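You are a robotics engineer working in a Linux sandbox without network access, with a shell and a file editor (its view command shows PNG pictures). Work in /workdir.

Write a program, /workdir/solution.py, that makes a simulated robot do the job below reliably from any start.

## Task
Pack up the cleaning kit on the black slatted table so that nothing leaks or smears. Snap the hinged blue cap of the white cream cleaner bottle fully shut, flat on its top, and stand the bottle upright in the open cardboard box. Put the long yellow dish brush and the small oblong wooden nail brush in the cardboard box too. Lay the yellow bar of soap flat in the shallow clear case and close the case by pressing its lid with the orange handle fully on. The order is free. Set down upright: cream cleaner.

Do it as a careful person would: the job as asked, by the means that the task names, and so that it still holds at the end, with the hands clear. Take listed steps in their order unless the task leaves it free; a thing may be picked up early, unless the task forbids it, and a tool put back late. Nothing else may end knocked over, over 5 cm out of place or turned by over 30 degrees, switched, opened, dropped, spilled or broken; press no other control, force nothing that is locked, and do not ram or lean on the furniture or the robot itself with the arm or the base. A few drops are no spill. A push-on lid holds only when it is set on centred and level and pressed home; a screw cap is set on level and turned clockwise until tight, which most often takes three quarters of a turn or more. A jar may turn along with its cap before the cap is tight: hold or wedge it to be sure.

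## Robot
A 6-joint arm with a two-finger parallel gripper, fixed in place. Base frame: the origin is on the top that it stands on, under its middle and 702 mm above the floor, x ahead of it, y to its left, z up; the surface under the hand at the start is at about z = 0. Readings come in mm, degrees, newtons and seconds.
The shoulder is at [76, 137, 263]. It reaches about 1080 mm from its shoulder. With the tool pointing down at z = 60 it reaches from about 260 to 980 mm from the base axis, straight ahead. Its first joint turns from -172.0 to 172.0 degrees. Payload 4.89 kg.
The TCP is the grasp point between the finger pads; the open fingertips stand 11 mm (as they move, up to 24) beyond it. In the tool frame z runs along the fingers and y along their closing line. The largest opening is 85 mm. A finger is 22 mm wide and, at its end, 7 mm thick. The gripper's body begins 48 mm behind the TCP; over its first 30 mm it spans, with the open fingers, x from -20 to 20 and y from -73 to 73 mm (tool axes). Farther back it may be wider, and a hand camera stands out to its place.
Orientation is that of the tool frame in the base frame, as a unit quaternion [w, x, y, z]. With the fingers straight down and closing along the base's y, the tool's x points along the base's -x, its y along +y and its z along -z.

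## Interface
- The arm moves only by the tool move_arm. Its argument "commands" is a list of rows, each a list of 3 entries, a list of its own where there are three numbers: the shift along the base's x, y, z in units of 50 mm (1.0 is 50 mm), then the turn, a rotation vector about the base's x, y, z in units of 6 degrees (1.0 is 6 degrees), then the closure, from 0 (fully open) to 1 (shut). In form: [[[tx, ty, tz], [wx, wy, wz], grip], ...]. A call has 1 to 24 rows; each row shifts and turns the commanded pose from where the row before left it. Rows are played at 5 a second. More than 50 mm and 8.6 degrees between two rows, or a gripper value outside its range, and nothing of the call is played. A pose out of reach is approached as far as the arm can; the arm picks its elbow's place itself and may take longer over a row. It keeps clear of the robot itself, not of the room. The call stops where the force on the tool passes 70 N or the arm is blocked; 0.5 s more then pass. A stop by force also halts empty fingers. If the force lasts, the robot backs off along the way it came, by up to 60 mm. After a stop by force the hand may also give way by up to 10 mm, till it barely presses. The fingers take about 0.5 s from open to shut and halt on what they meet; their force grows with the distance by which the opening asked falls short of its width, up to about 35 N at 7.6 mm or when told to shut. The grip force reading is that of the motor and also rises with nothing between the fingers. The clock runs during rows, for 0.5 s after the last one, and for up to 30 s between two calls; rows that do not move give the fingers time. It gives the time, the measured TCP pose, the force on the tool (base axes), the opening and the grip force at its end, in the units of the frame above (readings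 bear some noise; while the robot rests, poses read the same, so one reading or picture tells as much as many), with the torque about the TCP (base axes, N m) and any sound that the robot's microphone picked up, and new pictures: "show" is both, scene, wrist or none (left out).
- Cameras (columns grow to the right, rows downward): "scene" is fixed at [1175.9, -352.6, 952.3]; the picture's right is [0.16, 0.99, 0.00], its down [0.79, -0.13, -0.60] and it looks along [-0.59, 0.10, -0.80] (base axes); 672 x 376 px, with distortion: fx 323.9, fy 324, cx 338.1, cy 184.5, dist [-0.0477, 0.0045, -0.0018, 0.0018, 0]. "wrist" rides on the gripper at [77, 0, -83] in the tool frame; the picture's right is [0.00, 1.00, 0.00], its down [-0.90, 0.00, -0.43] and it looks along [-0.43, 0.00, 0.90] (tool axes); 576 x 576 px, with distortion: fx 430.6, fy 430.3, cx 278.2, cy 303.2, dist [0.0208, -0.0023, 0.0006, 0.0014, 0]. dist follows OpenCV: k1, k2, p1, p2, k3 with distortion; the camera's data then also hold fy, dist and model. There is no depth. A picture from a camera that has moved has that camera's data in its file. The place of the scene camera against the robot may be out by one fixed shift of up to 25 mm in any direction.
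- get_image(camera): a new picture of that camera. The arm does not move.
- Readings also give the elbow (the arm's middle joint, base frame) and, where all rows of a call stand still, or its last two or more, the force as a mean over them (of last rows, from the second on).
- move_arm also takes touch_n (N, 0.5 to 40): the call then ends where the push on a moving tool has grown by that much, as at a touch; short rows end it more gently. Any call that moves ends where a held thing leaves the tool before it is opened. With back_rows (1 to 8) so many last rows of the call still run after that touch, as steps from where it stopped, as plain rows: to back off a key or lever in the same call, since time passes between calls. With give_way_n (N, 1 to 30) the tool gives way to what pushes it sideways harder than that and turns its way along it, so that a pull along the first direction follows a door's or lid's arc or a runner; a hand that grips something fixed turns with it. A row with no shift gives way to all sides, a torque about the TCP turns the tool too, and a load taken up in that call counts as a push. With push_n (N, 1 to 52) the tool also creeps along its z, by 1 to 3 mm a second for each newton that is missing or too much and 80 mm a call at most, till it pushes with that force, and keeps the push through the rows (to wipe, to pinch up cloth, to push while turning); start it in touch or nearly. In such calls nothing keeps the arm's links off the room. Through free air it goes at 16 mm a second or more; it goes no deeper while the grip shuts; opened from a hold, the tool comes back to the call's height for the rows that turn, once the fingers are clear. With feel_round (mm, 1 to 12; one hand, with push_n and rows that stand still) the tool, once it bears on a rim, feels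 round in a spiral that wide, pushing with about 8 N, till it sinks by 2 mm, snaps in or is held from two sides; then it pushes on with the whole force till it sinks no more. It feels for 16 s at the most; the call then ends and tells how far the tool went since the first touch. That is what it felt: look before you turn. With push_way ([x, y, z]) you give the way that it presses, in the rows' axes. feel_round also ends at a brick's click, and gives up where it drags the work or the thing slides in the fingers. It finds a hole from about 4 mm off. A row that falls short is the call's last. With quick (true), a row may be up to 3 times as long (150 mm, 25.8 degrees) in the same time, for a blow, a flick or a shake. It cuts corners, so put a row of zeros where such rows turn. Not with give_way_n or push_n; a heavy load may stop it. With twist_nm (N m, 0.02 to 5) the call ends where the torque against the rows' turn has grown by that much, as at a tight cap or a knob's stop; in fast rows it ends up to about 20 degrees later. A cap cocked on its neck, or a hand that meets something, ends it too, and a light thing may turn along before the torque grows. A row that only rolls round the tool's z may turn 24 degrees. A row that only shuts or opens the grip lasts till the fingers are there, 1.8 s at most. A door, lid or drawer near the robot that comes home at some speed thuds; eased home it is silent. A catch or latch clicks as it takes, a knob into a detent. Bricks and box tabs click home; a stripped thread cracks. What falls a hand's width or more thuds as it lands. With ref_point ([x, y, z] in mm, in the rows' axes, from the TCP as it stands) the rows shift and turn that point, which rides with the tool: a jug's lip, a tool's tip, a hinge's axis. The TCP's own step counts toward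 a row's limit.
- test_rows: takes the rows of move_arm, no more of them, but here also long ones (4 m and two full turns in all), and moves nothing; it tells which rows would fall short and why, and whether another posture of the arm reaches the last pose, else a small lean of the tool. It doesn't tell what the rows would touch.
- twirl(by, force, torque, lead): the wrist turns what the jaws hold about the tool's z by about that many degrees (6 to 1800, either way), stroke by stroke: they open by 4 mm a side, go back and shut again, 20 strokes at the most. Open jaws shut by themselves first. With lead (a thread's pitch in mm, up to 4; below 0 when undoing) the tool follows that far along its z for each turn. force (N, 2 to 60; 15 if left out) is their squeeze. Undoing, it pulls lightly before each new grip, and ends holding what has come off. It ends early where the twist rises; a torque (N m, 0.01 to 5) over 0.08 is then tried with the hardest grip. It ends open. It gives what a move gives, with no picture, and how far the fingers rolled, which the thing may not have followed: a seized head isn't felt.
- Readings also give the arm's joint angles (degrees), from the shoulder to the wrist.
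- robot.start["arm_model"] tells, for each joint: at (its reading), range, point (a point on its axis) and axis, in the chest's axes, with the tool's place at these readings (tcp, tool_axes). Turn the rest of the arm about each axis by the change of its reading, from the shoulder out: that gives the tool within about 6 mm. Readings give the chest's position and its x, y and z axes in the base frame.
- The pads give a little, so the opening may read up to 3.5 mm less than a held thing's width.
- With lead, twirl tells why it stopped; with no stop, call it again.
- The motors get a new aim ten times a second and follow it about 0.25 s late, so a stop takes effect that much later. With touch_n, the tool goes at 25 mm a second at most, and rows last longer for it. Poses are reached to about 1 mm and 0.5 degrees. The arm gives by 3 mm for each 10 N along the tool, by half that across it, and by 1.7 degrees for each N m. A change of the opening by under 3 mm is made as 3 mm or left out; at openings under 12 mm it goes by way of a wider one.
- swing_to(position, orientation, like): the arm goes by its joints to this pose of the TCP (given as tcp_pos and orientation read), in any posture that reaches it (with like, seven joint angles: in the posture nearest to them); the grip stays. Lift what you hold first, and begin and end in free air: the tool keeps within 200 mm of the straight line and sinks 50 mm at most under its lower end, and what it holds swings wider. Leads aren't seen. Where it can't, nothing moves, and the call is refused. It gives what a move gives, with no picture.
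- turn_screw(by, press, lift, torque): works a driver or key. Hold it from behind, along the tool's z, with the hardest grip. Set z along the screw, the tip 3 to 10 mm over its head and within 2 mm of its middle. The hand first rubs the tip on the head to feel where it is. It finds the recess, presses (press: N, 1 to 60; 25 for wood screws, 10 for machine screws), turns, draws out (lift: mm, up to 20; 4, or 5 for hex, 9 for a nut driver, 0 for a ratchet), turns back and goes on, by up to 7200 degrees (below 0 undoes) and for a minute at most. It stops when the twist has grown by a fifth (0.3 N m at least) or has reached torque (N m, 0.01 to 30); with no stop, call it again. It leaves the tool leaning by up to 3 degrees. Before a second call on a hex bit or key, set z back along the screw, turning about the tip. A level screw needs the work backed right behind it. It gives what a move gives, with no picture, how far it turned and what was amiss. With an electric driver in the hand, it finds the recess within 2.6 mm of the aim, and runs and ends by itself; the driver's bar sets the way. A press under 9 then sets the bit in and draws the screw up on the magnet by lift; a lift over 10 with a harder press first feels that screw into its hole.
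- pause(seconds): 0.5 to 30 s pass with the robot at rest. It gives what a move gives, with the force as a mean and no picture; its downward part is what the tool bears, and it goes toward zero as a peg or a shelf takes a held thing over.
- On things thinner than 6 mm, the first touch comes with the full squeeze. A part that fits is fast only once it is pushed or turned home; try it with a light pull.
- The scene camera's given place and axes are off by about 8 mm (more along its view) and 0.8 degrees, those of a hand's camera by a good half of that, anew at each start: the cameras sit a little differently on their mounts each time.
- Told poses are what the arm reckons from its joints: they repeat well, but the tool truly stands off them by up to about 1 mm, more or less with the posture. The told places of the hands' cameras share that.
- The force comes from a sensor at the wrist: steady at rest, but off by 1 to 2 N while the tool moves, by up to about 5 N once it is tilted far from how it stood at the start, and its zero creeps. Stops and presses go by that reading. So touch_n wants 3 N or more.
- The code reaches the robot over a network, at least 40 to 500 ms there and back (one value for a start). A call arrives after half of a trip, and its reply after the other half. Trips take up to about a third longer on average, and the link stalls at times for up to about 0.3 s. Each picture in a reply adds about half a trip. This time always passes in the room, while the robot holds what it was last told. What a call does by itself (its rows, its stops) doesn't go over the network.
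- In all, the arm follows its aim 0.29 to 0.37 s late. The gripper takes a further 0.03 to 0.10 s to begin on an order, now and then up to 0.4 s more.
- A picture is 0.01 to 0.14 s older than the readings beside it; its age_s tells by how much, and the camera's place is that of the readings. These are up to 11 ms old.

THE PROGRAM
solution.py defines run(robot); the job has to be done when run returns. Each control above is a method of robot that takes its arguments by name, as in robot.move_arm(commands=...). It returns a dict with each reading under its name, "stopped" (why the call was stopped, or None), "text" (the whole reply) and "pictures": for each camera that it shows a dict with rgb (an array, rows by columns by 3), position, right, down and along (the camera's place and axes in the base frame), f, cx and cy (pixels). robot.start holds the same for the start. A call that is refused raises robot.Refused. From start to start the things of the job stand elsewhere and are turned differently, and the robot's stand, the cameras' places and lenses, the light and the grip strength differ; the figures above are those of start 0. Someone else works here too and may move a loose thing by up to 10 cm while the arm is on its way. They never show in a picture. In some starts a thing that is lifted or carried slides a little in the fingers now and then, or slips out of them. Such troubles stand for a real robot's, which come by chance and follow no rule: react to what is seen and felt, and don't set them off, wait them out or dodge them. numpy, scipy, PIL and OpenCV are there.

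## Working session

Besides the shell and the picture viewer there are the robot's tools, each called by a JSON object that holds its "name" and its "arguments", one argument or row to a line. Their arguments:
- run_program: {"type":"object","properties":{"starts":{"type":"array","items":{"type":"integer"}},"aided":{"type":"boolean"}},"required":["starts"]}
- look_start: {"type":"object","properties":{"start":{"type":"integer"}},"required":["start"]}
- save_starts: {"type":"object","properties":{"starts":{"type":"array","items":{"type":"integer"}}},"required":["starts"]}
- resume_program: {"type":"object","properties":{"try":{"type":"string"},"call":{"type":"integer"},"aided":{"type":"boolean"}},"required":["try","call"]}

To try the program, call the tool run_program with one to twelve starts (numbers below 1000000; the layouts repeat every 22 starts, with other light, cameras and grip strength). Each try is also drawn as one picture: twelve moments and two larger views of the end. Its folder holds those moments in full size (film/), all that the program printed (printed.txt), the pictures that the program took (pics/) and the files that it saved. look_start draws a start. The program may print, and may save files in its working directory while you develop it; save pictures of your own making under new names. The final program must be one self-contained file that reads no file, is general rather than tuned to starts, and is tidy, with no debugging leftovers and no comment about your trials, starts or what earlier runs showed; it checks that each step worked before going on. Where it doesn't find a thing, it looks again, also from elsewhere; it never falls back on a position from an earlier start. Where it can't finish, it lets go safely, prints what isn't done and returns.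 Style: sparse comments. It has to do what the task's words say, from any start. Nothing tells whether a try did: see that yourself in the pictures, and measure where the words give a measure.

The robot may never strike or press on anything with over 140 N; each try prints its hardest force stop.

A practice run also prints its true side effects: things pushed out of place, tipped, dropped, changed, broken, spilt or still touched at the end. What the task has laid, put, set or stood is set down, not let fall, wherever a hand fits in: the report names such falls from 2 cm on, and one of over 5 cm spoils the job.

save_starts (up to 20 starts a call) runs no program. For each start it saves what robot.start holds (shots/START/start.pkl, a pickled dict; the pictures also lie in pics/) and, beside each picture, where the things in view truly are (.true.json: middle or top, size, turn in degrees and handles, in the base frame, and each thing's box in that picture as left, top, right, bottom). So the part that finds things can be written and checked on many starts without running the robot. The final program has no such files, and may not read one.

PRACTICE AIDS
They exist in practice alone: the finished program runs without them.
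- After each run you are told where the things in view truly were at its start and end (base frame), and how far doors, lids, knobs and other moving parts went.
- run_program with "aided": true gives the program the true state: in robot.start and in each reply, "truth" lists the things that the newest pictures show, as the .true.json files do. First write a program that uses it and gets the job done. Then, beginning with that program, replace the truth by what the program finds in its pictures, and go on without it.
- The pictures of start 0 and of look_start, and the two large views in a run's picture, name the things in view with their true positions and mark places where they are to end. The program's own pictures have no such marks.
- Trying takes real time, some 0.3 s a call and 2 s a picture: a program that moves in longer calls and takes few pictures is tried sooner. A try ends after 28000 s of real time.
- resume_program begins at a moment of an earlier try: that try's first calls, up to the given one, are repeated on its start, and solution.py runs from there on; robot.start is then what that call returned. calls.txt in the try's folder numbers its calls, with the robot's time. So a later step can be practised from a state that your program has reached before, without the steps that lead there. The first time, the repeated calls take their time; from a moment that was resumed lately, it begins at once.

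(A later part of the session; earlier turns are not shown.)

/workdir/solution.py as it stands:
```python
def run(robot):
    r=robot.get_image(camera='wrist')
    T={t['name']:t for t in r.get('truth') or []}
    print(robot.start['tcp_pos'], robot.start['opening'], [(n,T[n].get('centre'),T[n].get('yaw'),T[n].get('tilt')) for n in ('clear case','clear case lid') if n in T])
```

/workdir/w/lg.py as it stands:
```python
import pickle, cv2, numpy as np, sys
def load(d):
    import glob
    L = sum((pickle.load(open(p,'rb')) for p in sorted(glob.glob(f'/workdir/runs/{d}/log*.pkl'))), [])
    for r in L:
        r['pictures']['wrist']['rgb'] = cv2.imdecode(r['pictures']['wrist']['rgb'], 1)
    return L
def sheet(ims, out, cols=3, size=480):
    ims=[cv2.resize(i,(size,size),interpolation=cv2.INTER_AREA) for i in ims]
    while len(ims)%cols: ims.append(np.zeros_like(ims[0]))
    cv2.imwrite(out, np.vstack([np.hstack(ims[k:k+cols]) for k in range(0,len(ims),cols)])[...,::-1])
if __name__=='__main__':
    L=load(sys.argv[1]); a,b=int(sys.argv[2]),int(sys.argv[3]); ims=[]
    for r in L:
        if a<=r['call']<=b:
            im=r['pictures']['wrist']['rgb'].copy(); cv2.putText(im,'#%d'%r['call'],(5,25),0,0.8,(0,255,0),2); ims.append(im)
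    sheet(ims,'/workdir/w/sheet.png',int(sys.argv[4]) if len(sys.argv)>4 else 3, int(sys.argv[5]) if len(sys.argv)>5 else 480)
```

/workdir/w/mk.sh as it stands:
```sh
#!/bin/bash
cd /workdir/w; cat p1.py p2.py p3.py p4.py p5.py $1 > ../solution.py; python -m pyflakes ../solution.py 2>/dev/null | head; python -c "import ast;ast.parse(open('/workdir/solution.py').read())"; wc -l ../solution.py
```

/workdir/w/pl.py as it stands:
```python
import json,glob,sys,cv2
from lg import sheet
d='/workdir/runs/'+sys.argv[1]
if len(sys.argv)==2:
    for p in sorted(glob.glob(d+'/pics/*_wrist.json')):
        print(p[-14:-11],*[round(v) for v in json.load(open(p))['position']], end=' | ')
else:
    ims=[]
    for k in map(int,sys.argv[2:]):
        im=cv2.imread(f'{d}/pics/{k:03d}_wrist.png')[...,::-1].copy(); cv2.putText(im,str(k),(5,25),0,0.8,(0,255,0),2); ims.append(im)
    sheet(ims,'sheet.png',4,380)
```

{"name": "resume_program", "arguments": {
  "try": "036_start115",
  "call": 167,
  "aided": true
}}

```text
start 115: the program ran to its end; ended at 419 s after 1 calls; force stops 0; side effects: none; picture: runs/045_start115/film.png
truly, at the start (base frame, mm): cream cleaner flip lid middle [463.0, -43.0, 224.0], turned to 110.0 degrees (shut 0.0, open 150.0); cream cleaner middle [438.0, -60.0, 103.0], turned -56.0 degrees; carton top [765.0, 6.0, 6.0], turned 146.0 degrees; dish brush middle [245.0, -386.0, 20.0], turned 180.0 degrees; dispatch carton middle [765.0, 9.0, 65.0], turned 146.0 degrees; nail brush middle [582.0, -248.0, 17.0], turned 72.0 degrees; bar of soap middle [465.0, -296.0, 15.0], turned -130.0 degrees; clear case top [710.0, -375.0, 4.0], turned 64.0 degrees; clear case middle [710.0, -375.0, 17.0], turned 64.0 degrees; laundry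 brush middle [363.0, 167.0, 36.0], turned 50.0 degrees; laundry brush sleeve middle [362.0, 165.0, 16.0]; laundry brush middle [364.0, 169.0, 12.0], turned 47.0 degrees; ladle sleeve middle [334.0, 231.0, 9.0]; flat brush middle [340.0, 57.0, 13.0], turned 34.0 degrees; shoe brush sleeve middle [498.0, 248.0, 12.0]; flat brush sleeve middle [338.0, 55.0, 8.0]
truly, at the end (base frame, mm): cream cleaner flip lid middle [724.0, -12.0, 216.0], turned to -0.0 degrees (shut 0.0, open 150.0); cream cleaner middle [725.0, -11.0, 109.0], turned -60.0 degrees; carton top [765.0, 6.0, 6.0], turned 146.0 degrees; dish brush middle [775.0, 42.0, 26.0], turned 156.0 degrees; dispatch carton middle [765.0, 9.0, 65.0], turned 146.0 degrees; nail brush middle [817.0, -57.0, 23.0], turned -11.0 degrees; bar of soap middle [709.0, -375.0, 19.0], turned -146.0 degrees; clear case top [709.0, -376.0, 4.0], turned 64.0 degrees; clear case middle [709.0, -376.0, 17.0], turned 64.0 degrees; case handle middle [692.0, -368.0, 43.0], turned to 0.4 degrees (shut 0.0, open 180.0); clear case lid middle [707.0, -375.0, 35.0], turned -116.0 degrees; utensil crock middle [1047.0, -240.0, 80.0], turned -45.0 degrees
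truly, parts that move: cream cleaner flip lid turns from 0 (shut) to 150 (open) degrees: 110 at the start, -0 to 110 on the way, -0 at the end; case handle turns from 0 (shut) to 180 (open) degrees: -0 at the start, -0 to 0.7 on the way, 0.4 at the end
[686.0, -363.5, 156.4] 84.4 [('clear case', [709.0, -376.0, 17.0], 64.0, 0), ('clear case lid', [707.0, -375.0, 35.0], -116.0, 0)]
```

{"name": "resume_program", "arguments": {
  "try": "036_start120",
  "call": 166,
  "aided": true
}}

```text
start 120: the program ran to its end; ended at 420 s after 1 calls; force stops 0; side effects: none; picture: runs/046_start120/film.png
truly, at the start (base frame, mm): cream cleaner flip lid middle [459.0, -64.0, 224.0], turned to 110.0 degrees (shut 0.0, open 150.0); cream cleaner middle [480.0, -85.0, 103.0], turned 44.0 degrees; carton top [762.0, 31.0, 6.0], turned -44.0 degrees; dish brush middle [293.0, -399.0, 20.0], turned -43.0 degrees; dispatch carton middle [762.0, 28.0, 65.0], turned -44.0 degrees; nail brush middle [458.0, -276.0, 17.0], turned -144.0 degrees; bar of soap middle [397.0, -167.0, 15.0], turned -130.0 degrees; clear case top [720.0, -389.0, 4.0], turned -41.0 degrees; clear case middle [720.0, -389.0, 17.0], turned -41.0 degrees
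truly, at the end (base frame, mm): cream cleaner flip lid middle [685.0, 38.0, 216.0], turned to -0.0 degrees (shut 0.0, open 150.0); cream cleaner middle [685.0, 38.0, 109.0], turned -45.0 degrees; carton top [762.0, 32.0, 6.0], turned -44.0 degrees; dish brush middle [770.0, 55.0, 26.0], turned -32.0 degrees; dispatch carton middle [762.0, 28.0, 65.0], turned -44.0 degrees; bar of soap middle [720.0, -389.0, 19.0], turned -71.0 degrees; clear case top [720.0, -389.0, 4.0], turned -41.0 degrees; clear case middle [720.0, -389.0, 17.0], turned -41.0 degrees; case handle middle [709.0, -403.0, 43.0], turned to 0.3 degrees (shut 0.0, open 180.0); clear case lid middle [719.0, -391.0, 35.0], turned -41.0 degrees; utensil crock middle [1047.0, -240.0, 80.0], turned -45.0 degrees
truly, parts that move: cream cleaner flip lid turns from 0 (shut) to 150 (open) degrees: 110 at the start, -0 to 110 on the way, -0 at the end; case handle turns from 0 (shut) to 180 (open) degrees: -0 at the start, -0 to 0.5 on the way, 0.3 at the end
[702.0, -406.9, 155.7] 84.2 [('clear case', [720.0, -389.0, 17.0], -41.0, 0), ('clear case lid', [719.0, -391.0, 35.0], -41.0, 0)]
```

```bash
cd /workdir/w && ./mk.sh && md5sum ../solution.py final_candidate3.py ../runs/036_start124/solution.py; grep -n "open(\|truth\|pickle\|imwrite" ../solution.py
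```

```text
1689 ../solution.py
e0d75bc29e7dad1bfdf4f8bc5c9ca3c8  ../solution.py
e0d75bc29e7dad1bfdf4f8bc5c9ca3c8  final_candidate3.py
e0d75bc29e7dad1bfdf4f8bc5c9ca3c8  ../runs/036_start124/solution.py
```

```bash
cd /workdir && md5sum solution.py w/final_candidate3.py && ls runs | tail -4
```

```text
e0d75bc29e7dad1bfdf4f8bc5c9ca3c8  solution.py
e0d75bc29e7dad1bfdf4f8bc5c9ca3c8  w/final_candidate3.py
043_start104
044_start110
045_start115
046_start120
```

{"name": "run_program", "arguments": {
  "starts": [125,126,127,128,129,130,131,132,133,134]
}}

```text
start 125: the program ran to its end; ended at 496 s after 180 calls; force stops 0; side effects: none; picture: runs/047_start125/film.png
truly, at the start (base frame, mm): cream cleaner flip lid middle [441.0, 42.0, 224.0], turned to 110.0 degrees (shut 0.0, open 150.0); cream cleaner middle [436.0, 12.0, 103.0], turned -9.0 degrees; dish brush middle [225.0, -250.0, 20.0], turned 176.0 degrees; dispatch carton middle [758.0, 17.0, 65.0], turned -44.0 degrees; nail brush middle [336.0, -418.0, 17.0], turned -78.0 degrees; bar of soap middle [390.0, -136.0, 15.0], turned 157.0 degrees; clear case top [688.0, -300.0, 4.0], turned 126.0 degrees; clear case middle [688.0, -300.0, 17.0], turned 126.0 degrees
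truly, at the end (base frame, mm): cream cleaner flip lid middle [708.0, 4.0, 216.0], turned to -0.0 degrees (shut 0.0, open 150.0); cream cleaner middle [709.0, 4.0, 109.0], turned -47.0 degrees; carton top [758.0, 20.0, 6.0], turned -44.0 degrees; dish brush middle [778.0, 41.0, 26.0], turned 146.0 degrees; dispatch carton middle [758.0, 17.0, 65.0], turned -44.0 degrees; nail brush middle [799.0, -50.0, 23.0], turned -21.0 degrees; bar of soap middle [688.0, -301.0, 19.0], turned 156.0 degrees; clear case top [687.0, -301.0, 4.0], turned 126.0 degrees; clear case middle [687.0, -301.0, 17.0], turned 126.0 degrees; clear case lid middle [685.0, -303.0, 35.0], turned -54.0 degrees; case handle middle [673.0, -312.0, 43.0], turned to 0.4 degrees (shut 0.0, open 180.0)
truly, parts that move: cream cleaner flip lid turns from 0 (shut) to 150 (open) degrees: 110 at the start, -0 to 110 on the way, -0 at the end; case handle turns from 0 (shut) to 180 (open) degrees: -0 at the start, -0 to 0.5 on the way, 0.4 at the end
The cleaning kit is packed.

start 126: the program ran to its end; ended at 520 s after 216 calls; force stops 0; side effects: none; picture: runs/047_start126/film.png
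truly, at the start (base frame, mm): cream cleaner flip lid middle [510.0, -103.0, 224.0], turned to 110.0 degrees (shut 0.0, open 150.0); cream cleaner middle [520.0, -132.0, 103.0], turned 18.0 degrees; carton top [772.0, 29.0, 6.0], turned 129.0 degrees; dish brush middle [408.0, -416.0, 20.0], turned -62.0 degrees; dispatch carton middle [773.0, 32.0, 65.0], turned 129.0 degrees; nail brush middle [292.0, -496.0, 17.0], turned -144.0 degrees; bar of soap middle [403.0, -247.0, 15.0], turned -45.0 degrees; clear case top [671.0, -297.0, 4.0], turned -56.0 degrees; clear case middle [671.0, -297.0, 17.0], turned -56.0 degrees; laundry brush middle [399.0, 132.0, 36.0], turned 50.0 degrees
truly, at the end (base frame, mm): cream cleaner flip lid middle [698.0, 46.0, 216.0], turned to -0.0 degrees (shut 0.0, open 150.0); cream cleaner middle [698.0, 46.0, 109.0], turned -46.0 degrees; carton top [772.0, 29.0, 6.0], turned 129.0 degrees; dish brush middle [783.0, 51.0, 26.0], turned -39.0 degrees; dispatch carton middle [773.0, 32.0, 65.0], turned 129.0 degrees; nail brush middle [804.0, -47.0, 23.0], turned 151.0 degrees; bar of soap middle [671.0, -298.0, 19.0], turned -26.0 degrees; clear case top [671.0, -298.0, 4.0], turned -57.0 degrees; clear case middle [671.0, -298.0, 17.0], turned -57.0 degrees; shoe brush sleeve middle [533.0, 213.0, 12.0]
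truly, parts that move: cream cleaner flip lid turns from 0 (shut) to 150 (open) degrees: 110 at the start, -0 to 110 on the way, -0 at the end; case handle turns from 0 (shut) to 180 (open) degrees: -0 at the start, -0 to 0.9 on the way, 0.5 at the end
Setback in packing the nail brush: the nail brush is not where it was
Setback in packing the nail brush: the fingers met something at the nail brush
The cleaning kit is packed.

start 127: the program ran to its end; ended at 531 s after 213 calls; force stops 0; side effects: none; picture: runs/047_start127/film.png
truly, at the start (base frame, mm): cream cleaner flip lid middle [713.0, 114.0, 224.0], turned to 110.0 degrees (shut 0.0, open 150.0); cream cleaner middle [688.0, 132.0, 103.0], turned -126.0 degrees; carton top [839.0, -40.0, 6.0], turned -54.0 degrees; dish brush middle [291.0, -267.0, 20.0], turned 17.0 degrees; dispatch carton middle [838.0, -43.0, 65.0], turned -54.0 degrees; nail brush middle [436.0, -370.0, 17.0], turned 164.0 degrees; bar of soap middle [547.0, -185.0, 15.0], turned 111.0 degrees; clear case top [742.0, -318.0, 4.0], turned -45.0 degrees; clear case middle [742.0, -318.0, 17.0], turned -45.0 degrees
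truly, at the end (base frame, mm): cream cleaner flip lid middle [779.0, -38.0, 216.0], turned to -0.0 degrees (shut 0.0, open 150.0); cream cleaner middle [778.0, -39.0, 109.0], turned 126.0 degrees; carton top [839.0, -40.0, 6.0], turned -54.0 degrees; dish brush middle [851.0, -15.0, 26.0], turned -42.0 degrees; dispatch carton middle [838.0, -43.0, 65.0], turned -54.0 degrees; nail brush middle [866.0, -116.0, 23.0], turned 149.0 degrees; bar of soap middle [743.0, -318.0, 19.0], turned 105.0 degrees; clear case top [742.0, -319.0, 4.0], turned -45.0 degrees; clear case middle [742.0, -319.0, 17.0], turned -45.0 degrees; clear case lid middle [740.0, -321.0, 35.0], turned -45.0 degrees; case handle middle [729.0, -332.0, 43.0], turned to 0.3 degrees (shut 0.0, open 180.0)
truly, parts that move: cream cleaner flip lid turns from 0 (shut) to 150 (open) degrees: 110 at the start, -0 to 110 on the way, -0 at the end; case handle turns from 0 (shut) to 180 (open) degrees: -0 at the start, -0 to 1.4 on the way, 0.3 at the end
Setback in closing the case: it slipped out of the fingers
The cleaning kit is packed.

start 128: the program ran to its end; ended at 492 s after 184 calls; force stops 0; side effects: none; picture: runs/047_start128/film.png
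truly, at the start (base frame, mm): cream cleaner flip lid middle [546.0, 49.0, 224.0], turned to 110.0 degrees (shut 0.0, open 150.0); cream cleaner middle [576.0, 46.0, 103.0], turned 84.0 degrees; carton top [806.0, -85.0, 6.0], turned -45.0 degrees; dish brush middle [184.0, -246.0, 20.0], turned -133.0 degrees; dispatch carton middle [806.0, -88.0, 65.0], turned -45.0 degrees; nail brush middle [279.0, -320.0, 17.0], turned -101.0 degrees; bar of soap middle [411.0, -221.0, 15.0], turned 63.0 degrees; clear case top [672.0, -318.0, 4.0], turned -45.0 degrees; clear case middle [672.0, -318.0, 17.0], turned -45.0 degrees
truly, at the end (base frame, mm): cream cleaner flip lid middle [728.0, -77.0, 216.0], turned to -0.0 degrees (shut 0.0, open 150.0); cream cleaner middle [728.0, -77.0, 109.0], turned 129.0 degrees; carton top [806.0, -84.0, 6.0], turned -45.0 degrees; dish brush middle [827.0, -63.0, 26.0], turned 142.0 degrees; dispatch carton middle [806.0, -88.0, 65.0], turned -45.0 degrees; nail brush middle [844.0, -155.0, 23.0], turned -23.0 degrees; bar of soap middle [672.0, -317.0, 19.0], turned 105.0 degrees; clear case top [671.0, -319.0, 4.0], turned -45.0 degrees; clear case middle [671.0, -319.0, 17.0], turned -45.0 degrees; clear case lid middle [669.0, -320.0, 35.0], turned -45.0 degrees; case handle middle [658.0, -332.0, 43.0], turned to 0.5 degrees (shut 0.0, open 180.0); utensil crock middle [1047.0, -240.0, 80.0], turned -45.0 degrees
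truly, parts that move: cream cleaner flip lid turns from 0 (shut) to 150 (open) degrees: 110 at the start, -0 to 110 on the way, -0 at the end; case handle turns from 0 (shut) to 180 (open) degrees: -0 at the start, -0 to 0.7 on the way, 0.5 at the end
The cleaning kit is packed.

start 129: the program ran to its end; ended at 688 s after 274 calls; force stops 0; side effects: none; picture: runs/047_start129/film.png
truly, at the start (base frame, mm): cream cleaner flip lid middle [692.0, -4.0, 224.0], turned to 110.0 degrees (shut 0.0, open 150.0); cream cleaner middle [680.0, -32.0, 103.0], turned -22.0 degrees; dish brush middle [321.0, -294.0, 20.0], turned 124.0 degrees; dispatch carton middle [947.0, -159.0, 65.0], turned -45.0 degrees; nail brush middle [709.0, -258.0, 17.0], turned -30.0 degrees; bar of soap middle [506.0, -323.0, 15.0], turned 106.0 degrees; clear case top [853.0, -428.0, 4.0], turned 118.0 degrees; clear case middle [853.0, -428.0, 17.0], turned 118.0 degrees
truly, at the end (base frame, mm): cream cleaner flip lid middle [854.0, -130.0, 216.0], turned to -0.0 degrees (shut 0.0, open 150.0); cream cleaner middle [854.0, -130.0, 109.0], turned -44.0 degrees; carton top [948.0, -155.0, 6.0], turned -45.0 degrees; dish brush middle [962.0, -128.0, 26.0], turned 137.0 degrees; dispatch carton middle [947.0, -158.0, 65.0], turned -45.0 degrees; nail brush middle [984.0, -231.0, 23.0], turned -22.0 degrees; bar of soap middle [851.0, -429.0, 19.0], turned 87.0 degrees; clear case top [852.0, -429.0, 4.0], turned 118.0 degrees; clear case middle [852.0, -429.0, 17.0], turned 118.0 degrees
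truly, parts that move: cream cleaner flip lid turns from 0 (shut) to 150 (open) degrees: 110 at the start, -0 to 110 on the way, -0 at the end; case handle turns from 0 (shut) to 180 (open) degrees: -0 at the start, -0 to 0.4 on the way, -0 at the end
Setback in packing the dish brush: it slipped out of the fingers
Setback in packing the dish brush: the dish brush is not where it was
Setback in packing the dish brush: it slipped out of the fingers
Setback in standing the bottle in the box: it slipped out of the fingers
The cleaning kit is packed.

start 130: the program ran to its end; ended at 500 s after 198 calls; force stops 0; side effects: none; picture: runs/047_start130/film.png
truly, at the start (base frame, mm): cream cleaner flip lid middle [449.0, -73.0, 224.0], turned to 110.0 degrees (shut 0.0, open 150.0); cream cleaner middle [425.0, -93.0, 103.0], turned -51.0 degrees; carton top [767.0, 8.0, 6.0], turned 151.0 degrees; dish brush middle [279.0, -339.0, 20.0], turned -24.0 degrees; dispatch carton middle [766.0, 12.0, 65.0], turned 151.0 degrees; nail brush middle [472.0, -382.0, 17.0], turned 144.0 degrees; bar of soap middle [368.0, -212.0, 15.0], turned -45.0 degrees; clear case top [620.0, -295.0, 4.0], turned -49.0 degrees; clear case middle [620.0, -295.0, 17.0], turned -49.0 degrees
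truly, at the end (base frame, mm): cream cleaner flip lid middle [727.0, -15.0, 216.0], turned to -0.0 degrees (shut 0.0, open 150.0); cream cleaner middle [727.0, -15.0, 109.0], turned -30.0 degrees; carton top [767.0, 8.0, 6.0], turned 151.0 degrees; dish brush middle [770.0, 33.0, 26.0], turned -16.0 degrees; dispatch carton middle [766.0, 12.0, 65.0], turned 151.0 degrees; nail brush middle [819.0, -62.0, 23.0], turned 106.0 degrees; bar of soap middle [620.0, -295.0, 19.0], turned -19.0 degrees; clear case top [620.0, -295.0, 4.0], turned -49.0 degrees; clear case middle [620.0, -295.0, 17.0], turned -49.0 degrees; clear case lid middle [618.0, -297.0, 35.0], turned -49.0 degrees; case handle middle [607.0, -307.0, 43.0], turned to 0.3 degrees (shut 0.0, open 180.0)
truly, parts that move: cream cleaner flip lid turns from 0 (shut) to 150 (open) degrees: 110 at the start, 0 to 110 on the way, -0 at the end; case handle turns from 0 (shut) to 180 (open) degrees: -0 at the start, -0 to 0.8 on the way, 0.3 at the end
Setback in packing the nail brush: the nail brush is not where it was
The cleaning kit is packed.

start 131: the program ran to its end; ended at 494 s after 201 calls; force stops 0; side effects: none; picture: runs/047_start131/film.png
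truly, at the start (base frame, mm): cream cleaner flip lid middle [576.0, -10.0, 224.0], turned to 110.0 degrees (shut 0.0, open 150.0); cream cleaner middle [586.0, 19.0, 103.0], turned 161.0 degrees; carton top [821.0, -99.0, 6.0], turned -40.0 degrees; dish brush middle [220.0, -357.0, 20.0], turned 142.0 degrees; dispatch carton middle [821.0, -103.0, 65.0], turned -40.0 degrees; nail brush middle [455.0, -208.0, 17.0], turned -35.0 degrees; bar of soap middle [352.0, -293.0, 15.0], turned 106.0 degrees; clear case top [706.0, -380.0, 4.0], turned 133.0 degrees; clear case middle [706.0, -380.0, 17.0], turned 133.0 degrees
truly, at the end (base frame, mm): cream cleaner flip lid middle [747.0, -92.0, 216.0], turned to -0.0 degrees (shut 0.0, open 150.0); cream cleaner middle [747.0, -92.0, 109.0], turned 147.0 degrees; carton top [821.0, -99.0, 6.0], turned -40.0 degrees; dish brush middle [844.0, -71.0, 26.0], turned 144.0 degrees; dispatch carton middle [821.0, -103.0, 65.0], turned -40.0 degrees; nail brush middle [868.0, -168.0, 23.0], turned -19.0 degrees; bar of soap middle [706.0, -380.0, 19.0], turned 102.0 degrees; clear case top [707.0, -381.0, 4.0], turned 132.0 degrees; clear case middle [707.0, -381.0, 17.0], turned 132.0 degrees; clear case lid middle [705.0, -382.0, 35.0], turned -47.0 degrees; case handle middle [694.0, -393.0, 42.0], turned to 0.1 degrees (shut 0.0, open 180.0); utensil crock middle [1082.0, -275.0, 80.0], turned -45.0 degrees
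truly, parts that move: cream cleaner flip lid turns from 0 (shut) to 150 (open) degrees: 110 at the start, -0 to 110 on the way, -0 at the end; case handle turns from 0 (shut) to 180 (open) degrees: -0 at the start, -0 to 0.4 on the way, 0.1 at the end
Setback in packing the dish brush: the dish brush is not where it was
The cleaning kit is packed.

start 132: the program ran to its end; ended at 445 s after 180 calls; force stops 0; side effects: none; picture: runs/047_start132/film.png
truly, at the start (base frame, mm): cream cleaner flip lid middle [532.0, 24.0, 224.0], turned to 110.0 degrees (shut 0.0, open 150.0); cream cleaner middle [549.0, 49.0, 103.0], turned 145.0 degrees; dish brush middle [187.0, -303.0, 20.0], turned 16.0 degrees; dispatch carton middle [821.0, -47.0, 65.0], turned 125.0 degrees; nail brush middle [522.0, -141.0, 17.0], turned -102.0 degrees; bar of soap middle [438.0, -217.0, 15.0], turned 94.0 degrees; clear case top [652.0, -345.0, 4.0], turned 140.0 degrees; clear case middle [652.0, -345.0, 17.0], turned 140.0 degrees; shoe brush sleeve middle [498.0, 248.0, 12.0]; laundry brush middle [363.0, 167.0, 36.0], turned 50.0 degrees; laundry brush sleeve middle [362.0, 165.0, 16.0]; ladle sleeve middle [334.0, 231.0, 9.0]
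truly, at the end (base frame, mm): cream cleaner flip lid middle [760.0, -49.0, 216.0], turned to -0.0 degrees (shut 0.0, open 150.0); cream cleaner middle [759.0, -49.0, 109.0], turned 124.0 degrees; carton top [820.0, -50.0, 6.0], turned 125.0 degrees; dish brush middle [835.0, -28.0, 26.0], turned -43.0 degrees; dispatch carton middle [821.0, -47.0, 65.0], turned 125.0 degrees; nail brush middle [846.0, -128.0, 23.0], turned -33.0 degrees; bar of soap middle [651.0, -346.0, 19.0], turned 110.0 degrees; clear case top [652.0, -346.0, 4.0], turned 140.0 degrees; clear case middle [652.0, -346.0, 17.0], turned 140.0 degrees; utensil crock middle [1047.0, -240.0, 80.0], turned -45.0 degrees; clear case lid middle [651.0, -347.0, 35.0], turned -40.0 degrees; case handle middle [641.0, -359.0, 43.0], turned to 0.4 degrees (shut 0.0, open 180.0)
truly, parts that move: cream cleaner flip lid turns from 0 (shut) to 150 (open) degrees: 110 at the start, 0 to 110 on the way, -0 at the end; case handle turns from 0 (shut) to 180 (open) degrees: -0 at the start, -0 to 0.6 on the way, 0.4 at the end
The cleaning kit is packed.

start 133: the program ran to its end; ended at 480 s after 199 calls; force stops 0; side effects: none; picture: runs/047_start133/film.png
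truly, at the start (base frame, mm): cream cleaner flip lid middle [498.0, -34.0, 224.0], turned to 110.0 degrees (shut 0.0, open 150.0); cream cleaner middle [522.0, -54.0, 103.0], turned 50.0 degrees; carton top [821.0, -11.0, 6.0], turned -50.0 degrees; dish brush middle [257.0, -232.0, 20.0], turned -45.0 degrees; dispatch carton middle [820.0, -14.0, 65.0], turned -50.0 degrees; nail brush middle [534.0, -180.0, 17.0], turned 48.0 degrees; bar of soap middle [366.0, -223.0, 15.0], turned -66.0 degrees; clear case top [709.0, -274.0, 4.0], turned -52.0 degrees; clear case middle [709.0, -274.0, 17.0], turned -52.0 degrees; laundry brush middle [399.0, 202.0, 36.0], turned 50.0 degrees; shoe brush sleeve middle [533.0, 284.0, 12.0]; laundry brush sleeve middle [397.0, 201.0, 16.0]; flat brush middle [376.0, 92.0, 13.0], turned 34.0 degrees; ladle sleeve middle [369.0, 266.0, 9.0]; flat brush sleeve middle [373.0, 91.0, 8.0]
truly, at the end (base frame, mm): cream cleaner flip lid middle [775.0, -2.0, 216.0], turned to -0.0 degrees (shut 0.0, open 150.0); cream cleaner middle [775.0, -1.0, 109.0], turned -23.0 degrees; carton top [821.0, -11.0, 6.0], turned -50.0 degrees; dish brush middle [842.0, 23.0, 26.0], turned -46.0 degrees; dispatch carton middle [820.0, -14.0, 65.0], turned -50.0 degrees; nail brush middle [845.0, -93.0, 23.0], turned -94.0 degrees; bar of soap middle [709.0, -274.0, 19.0], turned -83.0 degrees; clear case top [708.0, -274.0, 4.0], turned -53.0 degrees; clear case middle [708.0, -274.0, 17.0], turned -53.0 degrees; clear case lid middle [707.0, -276.0, 35.0], turned -52.0 degrees; case handle middle [695.0, -286.0, 43.0], turned to 0.7 degrees (shut 0.0, open 180.0); utensil crock middle [1082.0, -205.0, 80.0], turned -45.0 degrees
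truly, parts that move: cream cleaner flip lid turns from 0 (shut) to 150 (open) degrees: 110 at the start, -0 to 110 on the way, -0 at the end; case handle turns from 0 (shut) to 180 (open) degrees: -0 at the start, -0 to 0.9 on the way, 0.7 at the end
Setback in shutting the cap: the bottle is not where it was
The cleaning kit is packed.

start 134: the program ran to its end; ended at 434 s after 180 calls; force stops 0; side effects: none; picture: runs/047_start134/film.png
truly, at the start (base frame, mm): cream cleaner flip lid middle [494.0, 4.0, 224.0], turned to 110.0 degrees (shut 0.0, open 150.0); cream cleaner middle [473.0, 26.0, 103.0], turned -138.0 degrees; carton top [782.0, -41.0, 6.0], turned 134.0 degrees; dish brush middle [189.0, -276.0, 20.0], turned -82.0 degrees; dispatch carton middle [783.0, -37.0, 65.0], turned 134.0 degrees; nail brush middle [378.0, -526.0, 17.0], turned 47.0 degrees; bar of soap middle [477.0, -266.0, 15.0], turned 131.0 degrees; clear case top [714.0, -324.0, 4.0], turned -29.0 degrees; clear case middle [714.0, -324.0, 17.0], turned -29.0 degrees
truly, at the end (base frame, mm): cream cleaner flip lid middle [723.0, -45.0, 216.0], turned to -0.0 degrees (shut 0.0, open 150.0); cream cleaner middle [723.0, -45.0, 109.0], turned 135.0 degrees; carton top [782.0, -41.0, 6.0], turned 134.0 degrees; dish brush middle [792.0, -15.0, 26.0], turned -34.0 degrees; dispatch carton middle [783.0, -37.0, 65.0], turned 134.0 degrees; nail brush middle [811.0, -123.0, 23.0], turned -92.0 degrees; bar of soap middle [714.0, -324.0, 19.0], turned 121.0 degrees; clear case top [715.0, -324.0, 4.0], turned -29.0 degrees; clear case middle [715.0, -324.0, 17.0], turned -29.0 degrees; clear case lid middle [714.0, -326.0, 35.0], turned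 -29.0 degrees; case handle middle [707.0, -340.0, 43.0], turned to 0.4 degrees (shut 0.0, open 180.0); utensil crock middle [1047.0, -240.0, 80.0], turned -45.0 degrees
truly, parts that move: cream cleaner flip lid turns from 0 (shut) to 150 (open) degrees: 110 at the start, -0 to 110 on the way, -0 at the end; case handle turns from 0 (shut) to 180 (open) degrees: -0 at the start, -0 to 0.5 on the way, 0.4 at the end
The cleaning kit is packed.
```

View /workdir/runs/047_start129/film.png

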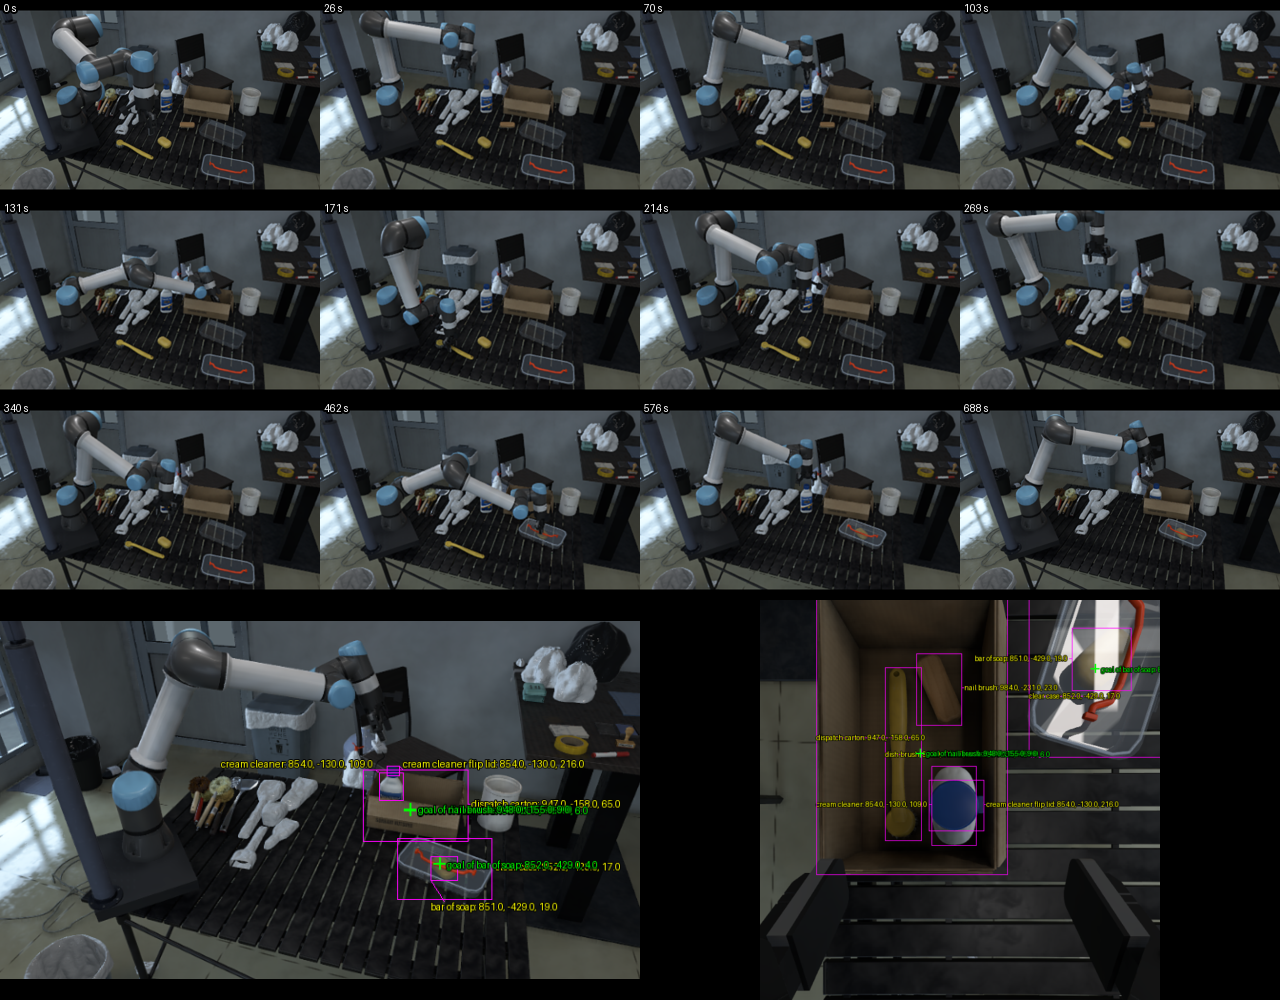

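View /workdir/runs/047_start126/film.png

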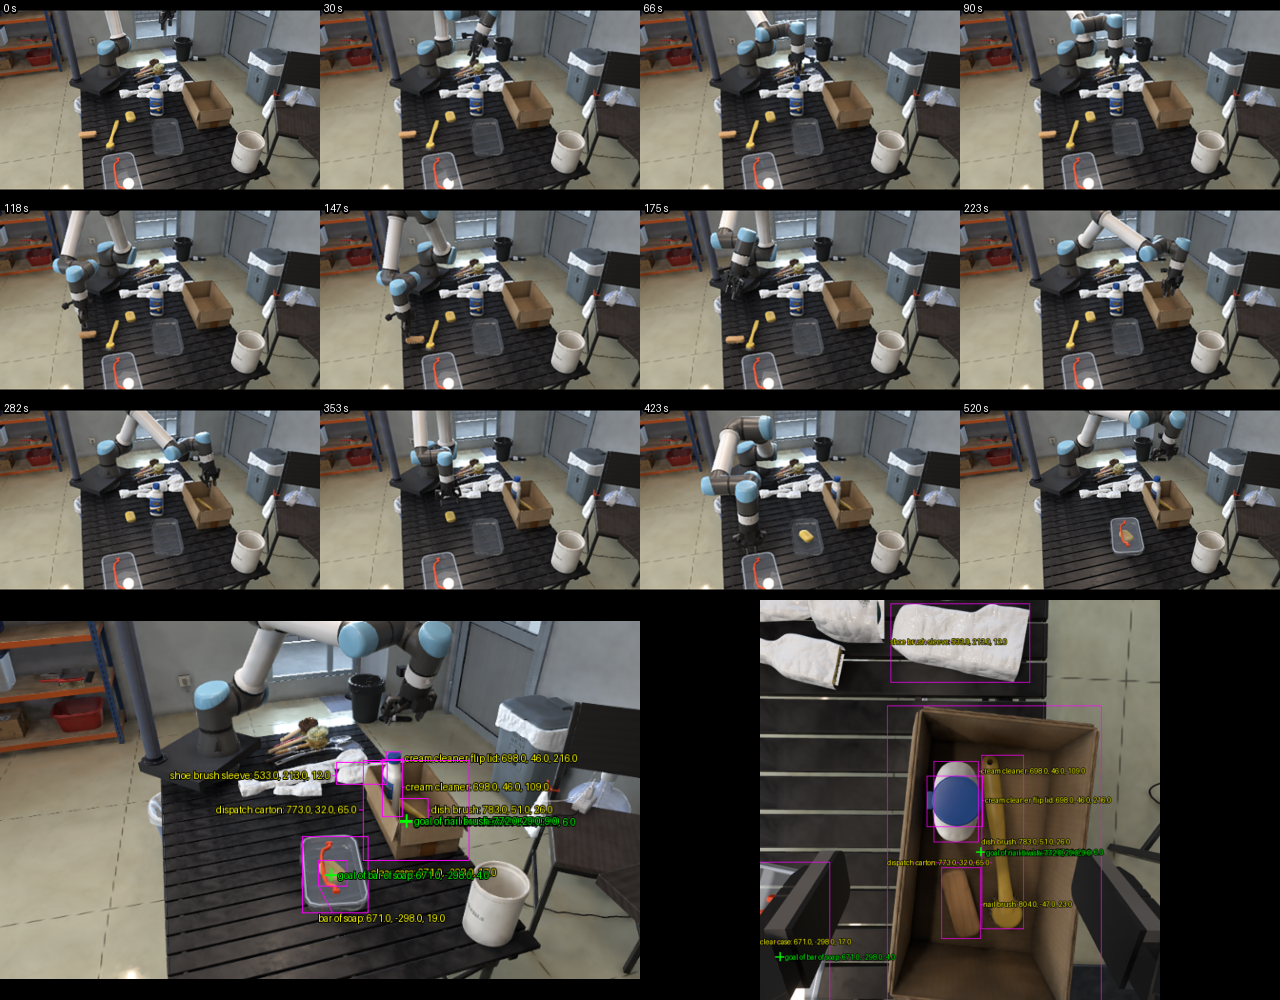

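```bash
cd /workdir && grep -H "Setback\|Not done" runs/035_*/printed.txt runs/036_*/printed.txt runs/047_*/printed.txt | sed 's#runs/##; s#/printed.txt##' | cut -c1-140; cd w; python pl.py 047_start129
```

```text
035_start105:Setback in packing the nail brush: the fingers met something at the nail brush
035_start108:Setback in packing the nail brush: the nail brush is not where it was
035_start110:Setback in packing the nail brush: it slipped out of the fingers
035_start110:Setback in packing the nail brush: the nail brush is not where it was
035_start112:Setback in packing the dish brush: the dish brush is not where it was
036_start114:Setback in closing the case: the lid did not snap on
036_start116:Setback in laying the soap in the case: stopped in row 5: the held thing left the tool; the commanded pose is now the measured 
036_start117:Setback in closing the case: the lid has tipped in the fingers
036_start122:Setback in packing the nail brush: the nail brush is not where it was
036_start123:Setback in laying the soap in the case: the soap is not where it was
047_start126:Setback in packing the nail brush: the nail brush is not where it was
047_start126:Setback in packing the nail brush: the fingers met something at the nail brush
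047_start127:Setback in closing the case: it slipped out of the fingers
047_start129:Setback in packing the dish brush: it slipped out of the fingers
047_start129:Setback in packing the dish brush: the dish brush is not where it was
047_start129:Setback in packing the dish brush: it slipped out of the fingers
047_start129:Setback in standing the bottle in the box: it slipped out of the fingers
047_start130:Setback in packing the nail brush: the nail brush is not where it was
047_start131:Setback in packing the dish brush: the dish brush is not where it was
047_start133:Setback in shutting the cap: the bottle is not where it was
000 215 -561 478 | 001 223 -357 589 | 003 594 -482 589 | 004 646 -280 580 | 006 654 -47 598 | 007 501 -32 600 | 009 509 -243 510 | 010 449 -132 470 | 012 322 26 424 | 013 474 -216 470 | 015 683 -29 446 | 018 631 54 387 | 021 631 53 327 | 036 678 -33 446 | 038 953 -154 500 | 039 712 -256 414 | 044 621 -207 178 | 050 620 -206 96 | 055 899 -169 271 | 067 898 -169 246 | 071 951 -152 500 | 072 326 -293 409 | 075 273 -223 210 | 081 273 -223 130 | 094 952 -152 500 | 095 344 -299 469 | 097 526 -175 410 | 098 541 -398 408 | 102 290 -253 209 | 107 291 -254 128 | 118 952 -153 500 | 119 346 -321 469 | 120 521 -189 409 | 122 548 -412 409 | 123 275 -256 630 | 124 513 -77 546 | 126 551 -379 547 | 127 274 -258 470 | 128 448 -125 409 | 129 476 -348 408 | 133 217 -192 210 | 138 217 -192 128 | 150 854 -426 363 | 151 507 -322 405 | 155 526 -397 203 | 160 527 -398 124 | 164 850 -506 160 | 173 850 -506 208 | 176 854 -432 364 | 177 851 -430 405 | 179 856 -426 362 | 180 711 -650 344 | 185 630 -600 201 | 190 630 -599 119 | 196 629 -599 184 | 197 666 -554 184 | 198 700 -508 184 | 199 732 -459 184 | 200 761 -410 183 | 201 787 -361 184 | 202 787 -361 177 | 209 787 -360 132 |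 224 786 -361 226 | 228 952 -152 499 | 229 412 -302 469 | 230 605 -200 409 | 231 597 -423 409 | 234 313 -256 209 | 237 313 -257 128 | 242 870 -94 309 | 252 871 -94 278 | 254 952 -152 499 | 255 681 -30 447 | 258 651 -103 385 | 264 650 -104 306 | 274 950 -159 499 | 275 681 -35 540 | 276 834 -238 469 | 277 578 -270 469 | 280 648 -103 386 | 285 649 -104 306 | 289 801 -185 458 | 299 800 -184 393 | 301 853 -134 446 | 303 908 -185 407 | 305 907 -185 348 | 311 855 -132 447 | 
```

```bash
cd /workdir && python - <<'E'
L=[l.split() for l in open('runs/047_start129/calls.txt')]
t=[0]+[float(l[1]) for l in L]
print(' '.join(f'{k+1}@{t[k+1]:.0f}:{t[k+1]-t[k]:.1f}' for k in range(len(L)) if 445<t[k+1]<510))
E
cat > solution.py <<'E'
def run(robot):
    r=robot.get_image(camera='wrist')
    T={t['name']:t for t in r.get('truth') or []}
    print(robot.start['tcp_pos'], robot.start['opening'], [(n,T[n].get('centre'),T[n].get('yaw'),T[n].get('tilt')) for n in ('clear case','clear case lid') if n in T])
E
```

```text
162@446:1.8 163@448:1.9 164@450:2.0 165@451:1.3 166@454:2.1 167@455:1.1 168@456:1.1 169@457:1.1 170@462:5.0 171@463:0.9 172@464:1.5 173@465:1.1 174@466:1.1 175@468:1.1 176@469:1.1 177@470:1.0 178@471:1.1 179@472:1.1 180@473:1.1 181@474:1.0 182@476:1.7 183@477:1.6 184@478:1.3 185@480:1.5 186@482:1.9 187@484:1.6 188@489:5.7 189@490:1.3 190@495:4.5 191@497:2.4 192@501:3.2 193@507:6.0
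```

{"name": "resume_program", "arguments": {
  "try": "047_start126",
  "call": 198,
  "aided": true
}}

```text
start 126: the program ran to its end; ended at 487 s after 1 calls; force stops 0; side effects: none; picture: runs/048_start126/film.png
truly, at the start (base frame, mm): cream cleaner flip lid middle [510.0, -103.0, 224.0], turned to 110.0 degrees (shut 0.0, open 150.0); cream cleaner middle [520.0, -132.0, 103.0], turned 18.0 degrees; carton top [772.0, 29.0, 6.0], turned 129.0 degrees; dish brush middle [408.0, -416.0, 20.0], turned -62.0 degrees; dispatch carton middle [773.0, 32.0, 65.0], turned 129.0 degrees; nail brush middle [292.0, -496.0, 17.0], turned -144.0 degrees; bar of soap middle [403.0, -247.0, 15.0], turned -45.0 degrees; clear case top [671.0, -297.0, 4.0], turned -56.0 degrees; clear case middle [671.0, -297.0, 17.0], turned -56.0 degrees; laundry brush middle [399.0, 132.0, 36.0], turned 50.0 degrees
truly, at the end (base frame, mm): cream cleaner flip lid middle [698.0, 46.0, 216.0], turned to 0.0 degrees (shut 0.0, open 150.0); cream cleaner middle [698.0, 46.0, 109.0], turned -46.0 degrees; dish brush middle [783.0, 51.0, 26.0], turned -39.0 degrees; dispatch carton middle [773.0, 32.0, 65.0], turned 129.0 degrees; bar of soap middle [671.0, -298.0, 19.0], turned -26.0 degrees; clear case top [671.0, -298.0, 4.0], turned -57.0 degrees; clear case middle [671.0, -298.0, 17.0], turned -57.0 degrees; case handle middle [656.0, -308.0, 43.0], turned to 0.5 degrees (shut 0.0, open 180.0); clear case lid middle [669.0, -299.0, 35.0], turned -57.0 degrees; utensil crock middle [1082.0, -275.0, 80.0], turned -45.0 degrees
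truly, parts that move: cream cleaner flip lid turns from 0 (shut) to 150 (open) degrees: 110 at the start, -0 to 110 on the way, 0 at the end; case handle turns from 0 (shut) to 180 (open) degrees: -0 at the start, -0 to 0.9 on the way, 0.5 at the end
[649.1, -312.0, 156.1] 85.2 [('clear case', [671.0, -298.0, 17.0], -57.0, 0), ('clear case lid', [669.0, -299.0, 35.0], -57.0, 0)]
```

```bash
cd /workdir && cp solution.py w/probe_lid.py && cp w/final_candidate3.py solution.py && md5sum solution.py
```

```text
e0d75bc29e7dad1bfdf4f8bc5c9ca3c8  solution.py
```

```bash
cd /workdir && cp w/probe_lid.py solution.py
```

```text
(no output)
```

{"name": "resume_program", "arguments": {
  "try": "047_start129",
  "call": 187,
  "aided": true
}}

```text
start 129: the program ran to its end; ended at 484 s after 1 calls; force stops 0; side effects: dish brush was dropped, not set down; dish brush was let fall 7 cm into its place; picture: runs/049_start129/film.png
truly, at the start (base frame, mm): cream cleaner flip lid middle [692.0, -4.0, 224.0], turned to 110.0 degrees (shut 0.0, open 150.0); cream cleaner middle [680.0, -32.0, 103.0], turned -22.0 degrees; dish brush middle [321.0, -294.0, 20.0], turned 124.0 degrees; dispatch carton middle [947.0, -159.0, 65.0], turned -45.0 degrees; nail brush middle [709.0, -258.0, 17.0], turned -30.0 degrees; bar of soap middle [506.0, -323.0, 15.0], turned 106.0 degrees; clear case top [853.0, -428.0, 4.0], turned 118.0 degrees; clear case middle [853.0, -428.0, 17.0], turned 118.0 degrees
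truly, at the end (base frame, mm): cream cleaner middle [680.0, -32.0, 103.0], turned -22.0 degrees; dish brush middle [370.0, -323.0, 20.0], turned 130.0 degrees; dispatch carton middle [947.0, -158.0, 65.0], turned -45.0 degrees; bar of soap middle [851.0, -429.0, 19.0], turned 87.0 degrees; clear case top [852.0, -429.0, 4.0], turned 118.0 degrees; clear case middle [852.0, -429.0, 17.0], turned 118.0 degrees; case handle middle [837.0, -438.0, 42.0], turned to -0.0 degrees (shut 0.0, open 180.0); clear case lid middle [850.0, -430.0, 35.0], turned -62.0 degrees; utensil crock middle [1188.0, -311.0, 80.0], turned -45.0 degrees
truly, parts that move: cream cleaner flip lid turns from 0 (shut) to 150 (open) degrees: 110 at the start, -0 to 110 on the way, -0 at the end; case handle turns from 0 (shut) to 180 (open) degrees: -0 at the start, -0 to 0.4 on the way, -0 at the end
[829.1, -440.1, 157.9] 85.1 [('clear case', [852.0, -429.0, 17.0], 118.0, 0), ('clear case lid', [850.0, -430.0, 35.0], -62.0, 0)]
```

```bash
cd /workdir && cp w/final_candidate3.py solution.py && md5sum solution.py runs/047_start134/solution.py && tail -14 solution.py
```

```text
e0d75bc29e7dad1bfdf4f8bc5c9ca3c8  solution.py
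e0d75bc29e7dad1bfdf4f8bc5c9ca3c8  runs/047_start134/solution.py


def run(robot):
    job = Job(robot)
    for _ in range(3):
        try:
            job.take_stock()
            break
        except Setback as setback:
            print(f"Setback in looking over the table: {setback}")
            job.recover()
    left = job.work()
    job.recover()
    print("Not done: " + "; ".join(left) if left else "The cleaning kit is packed.")
```

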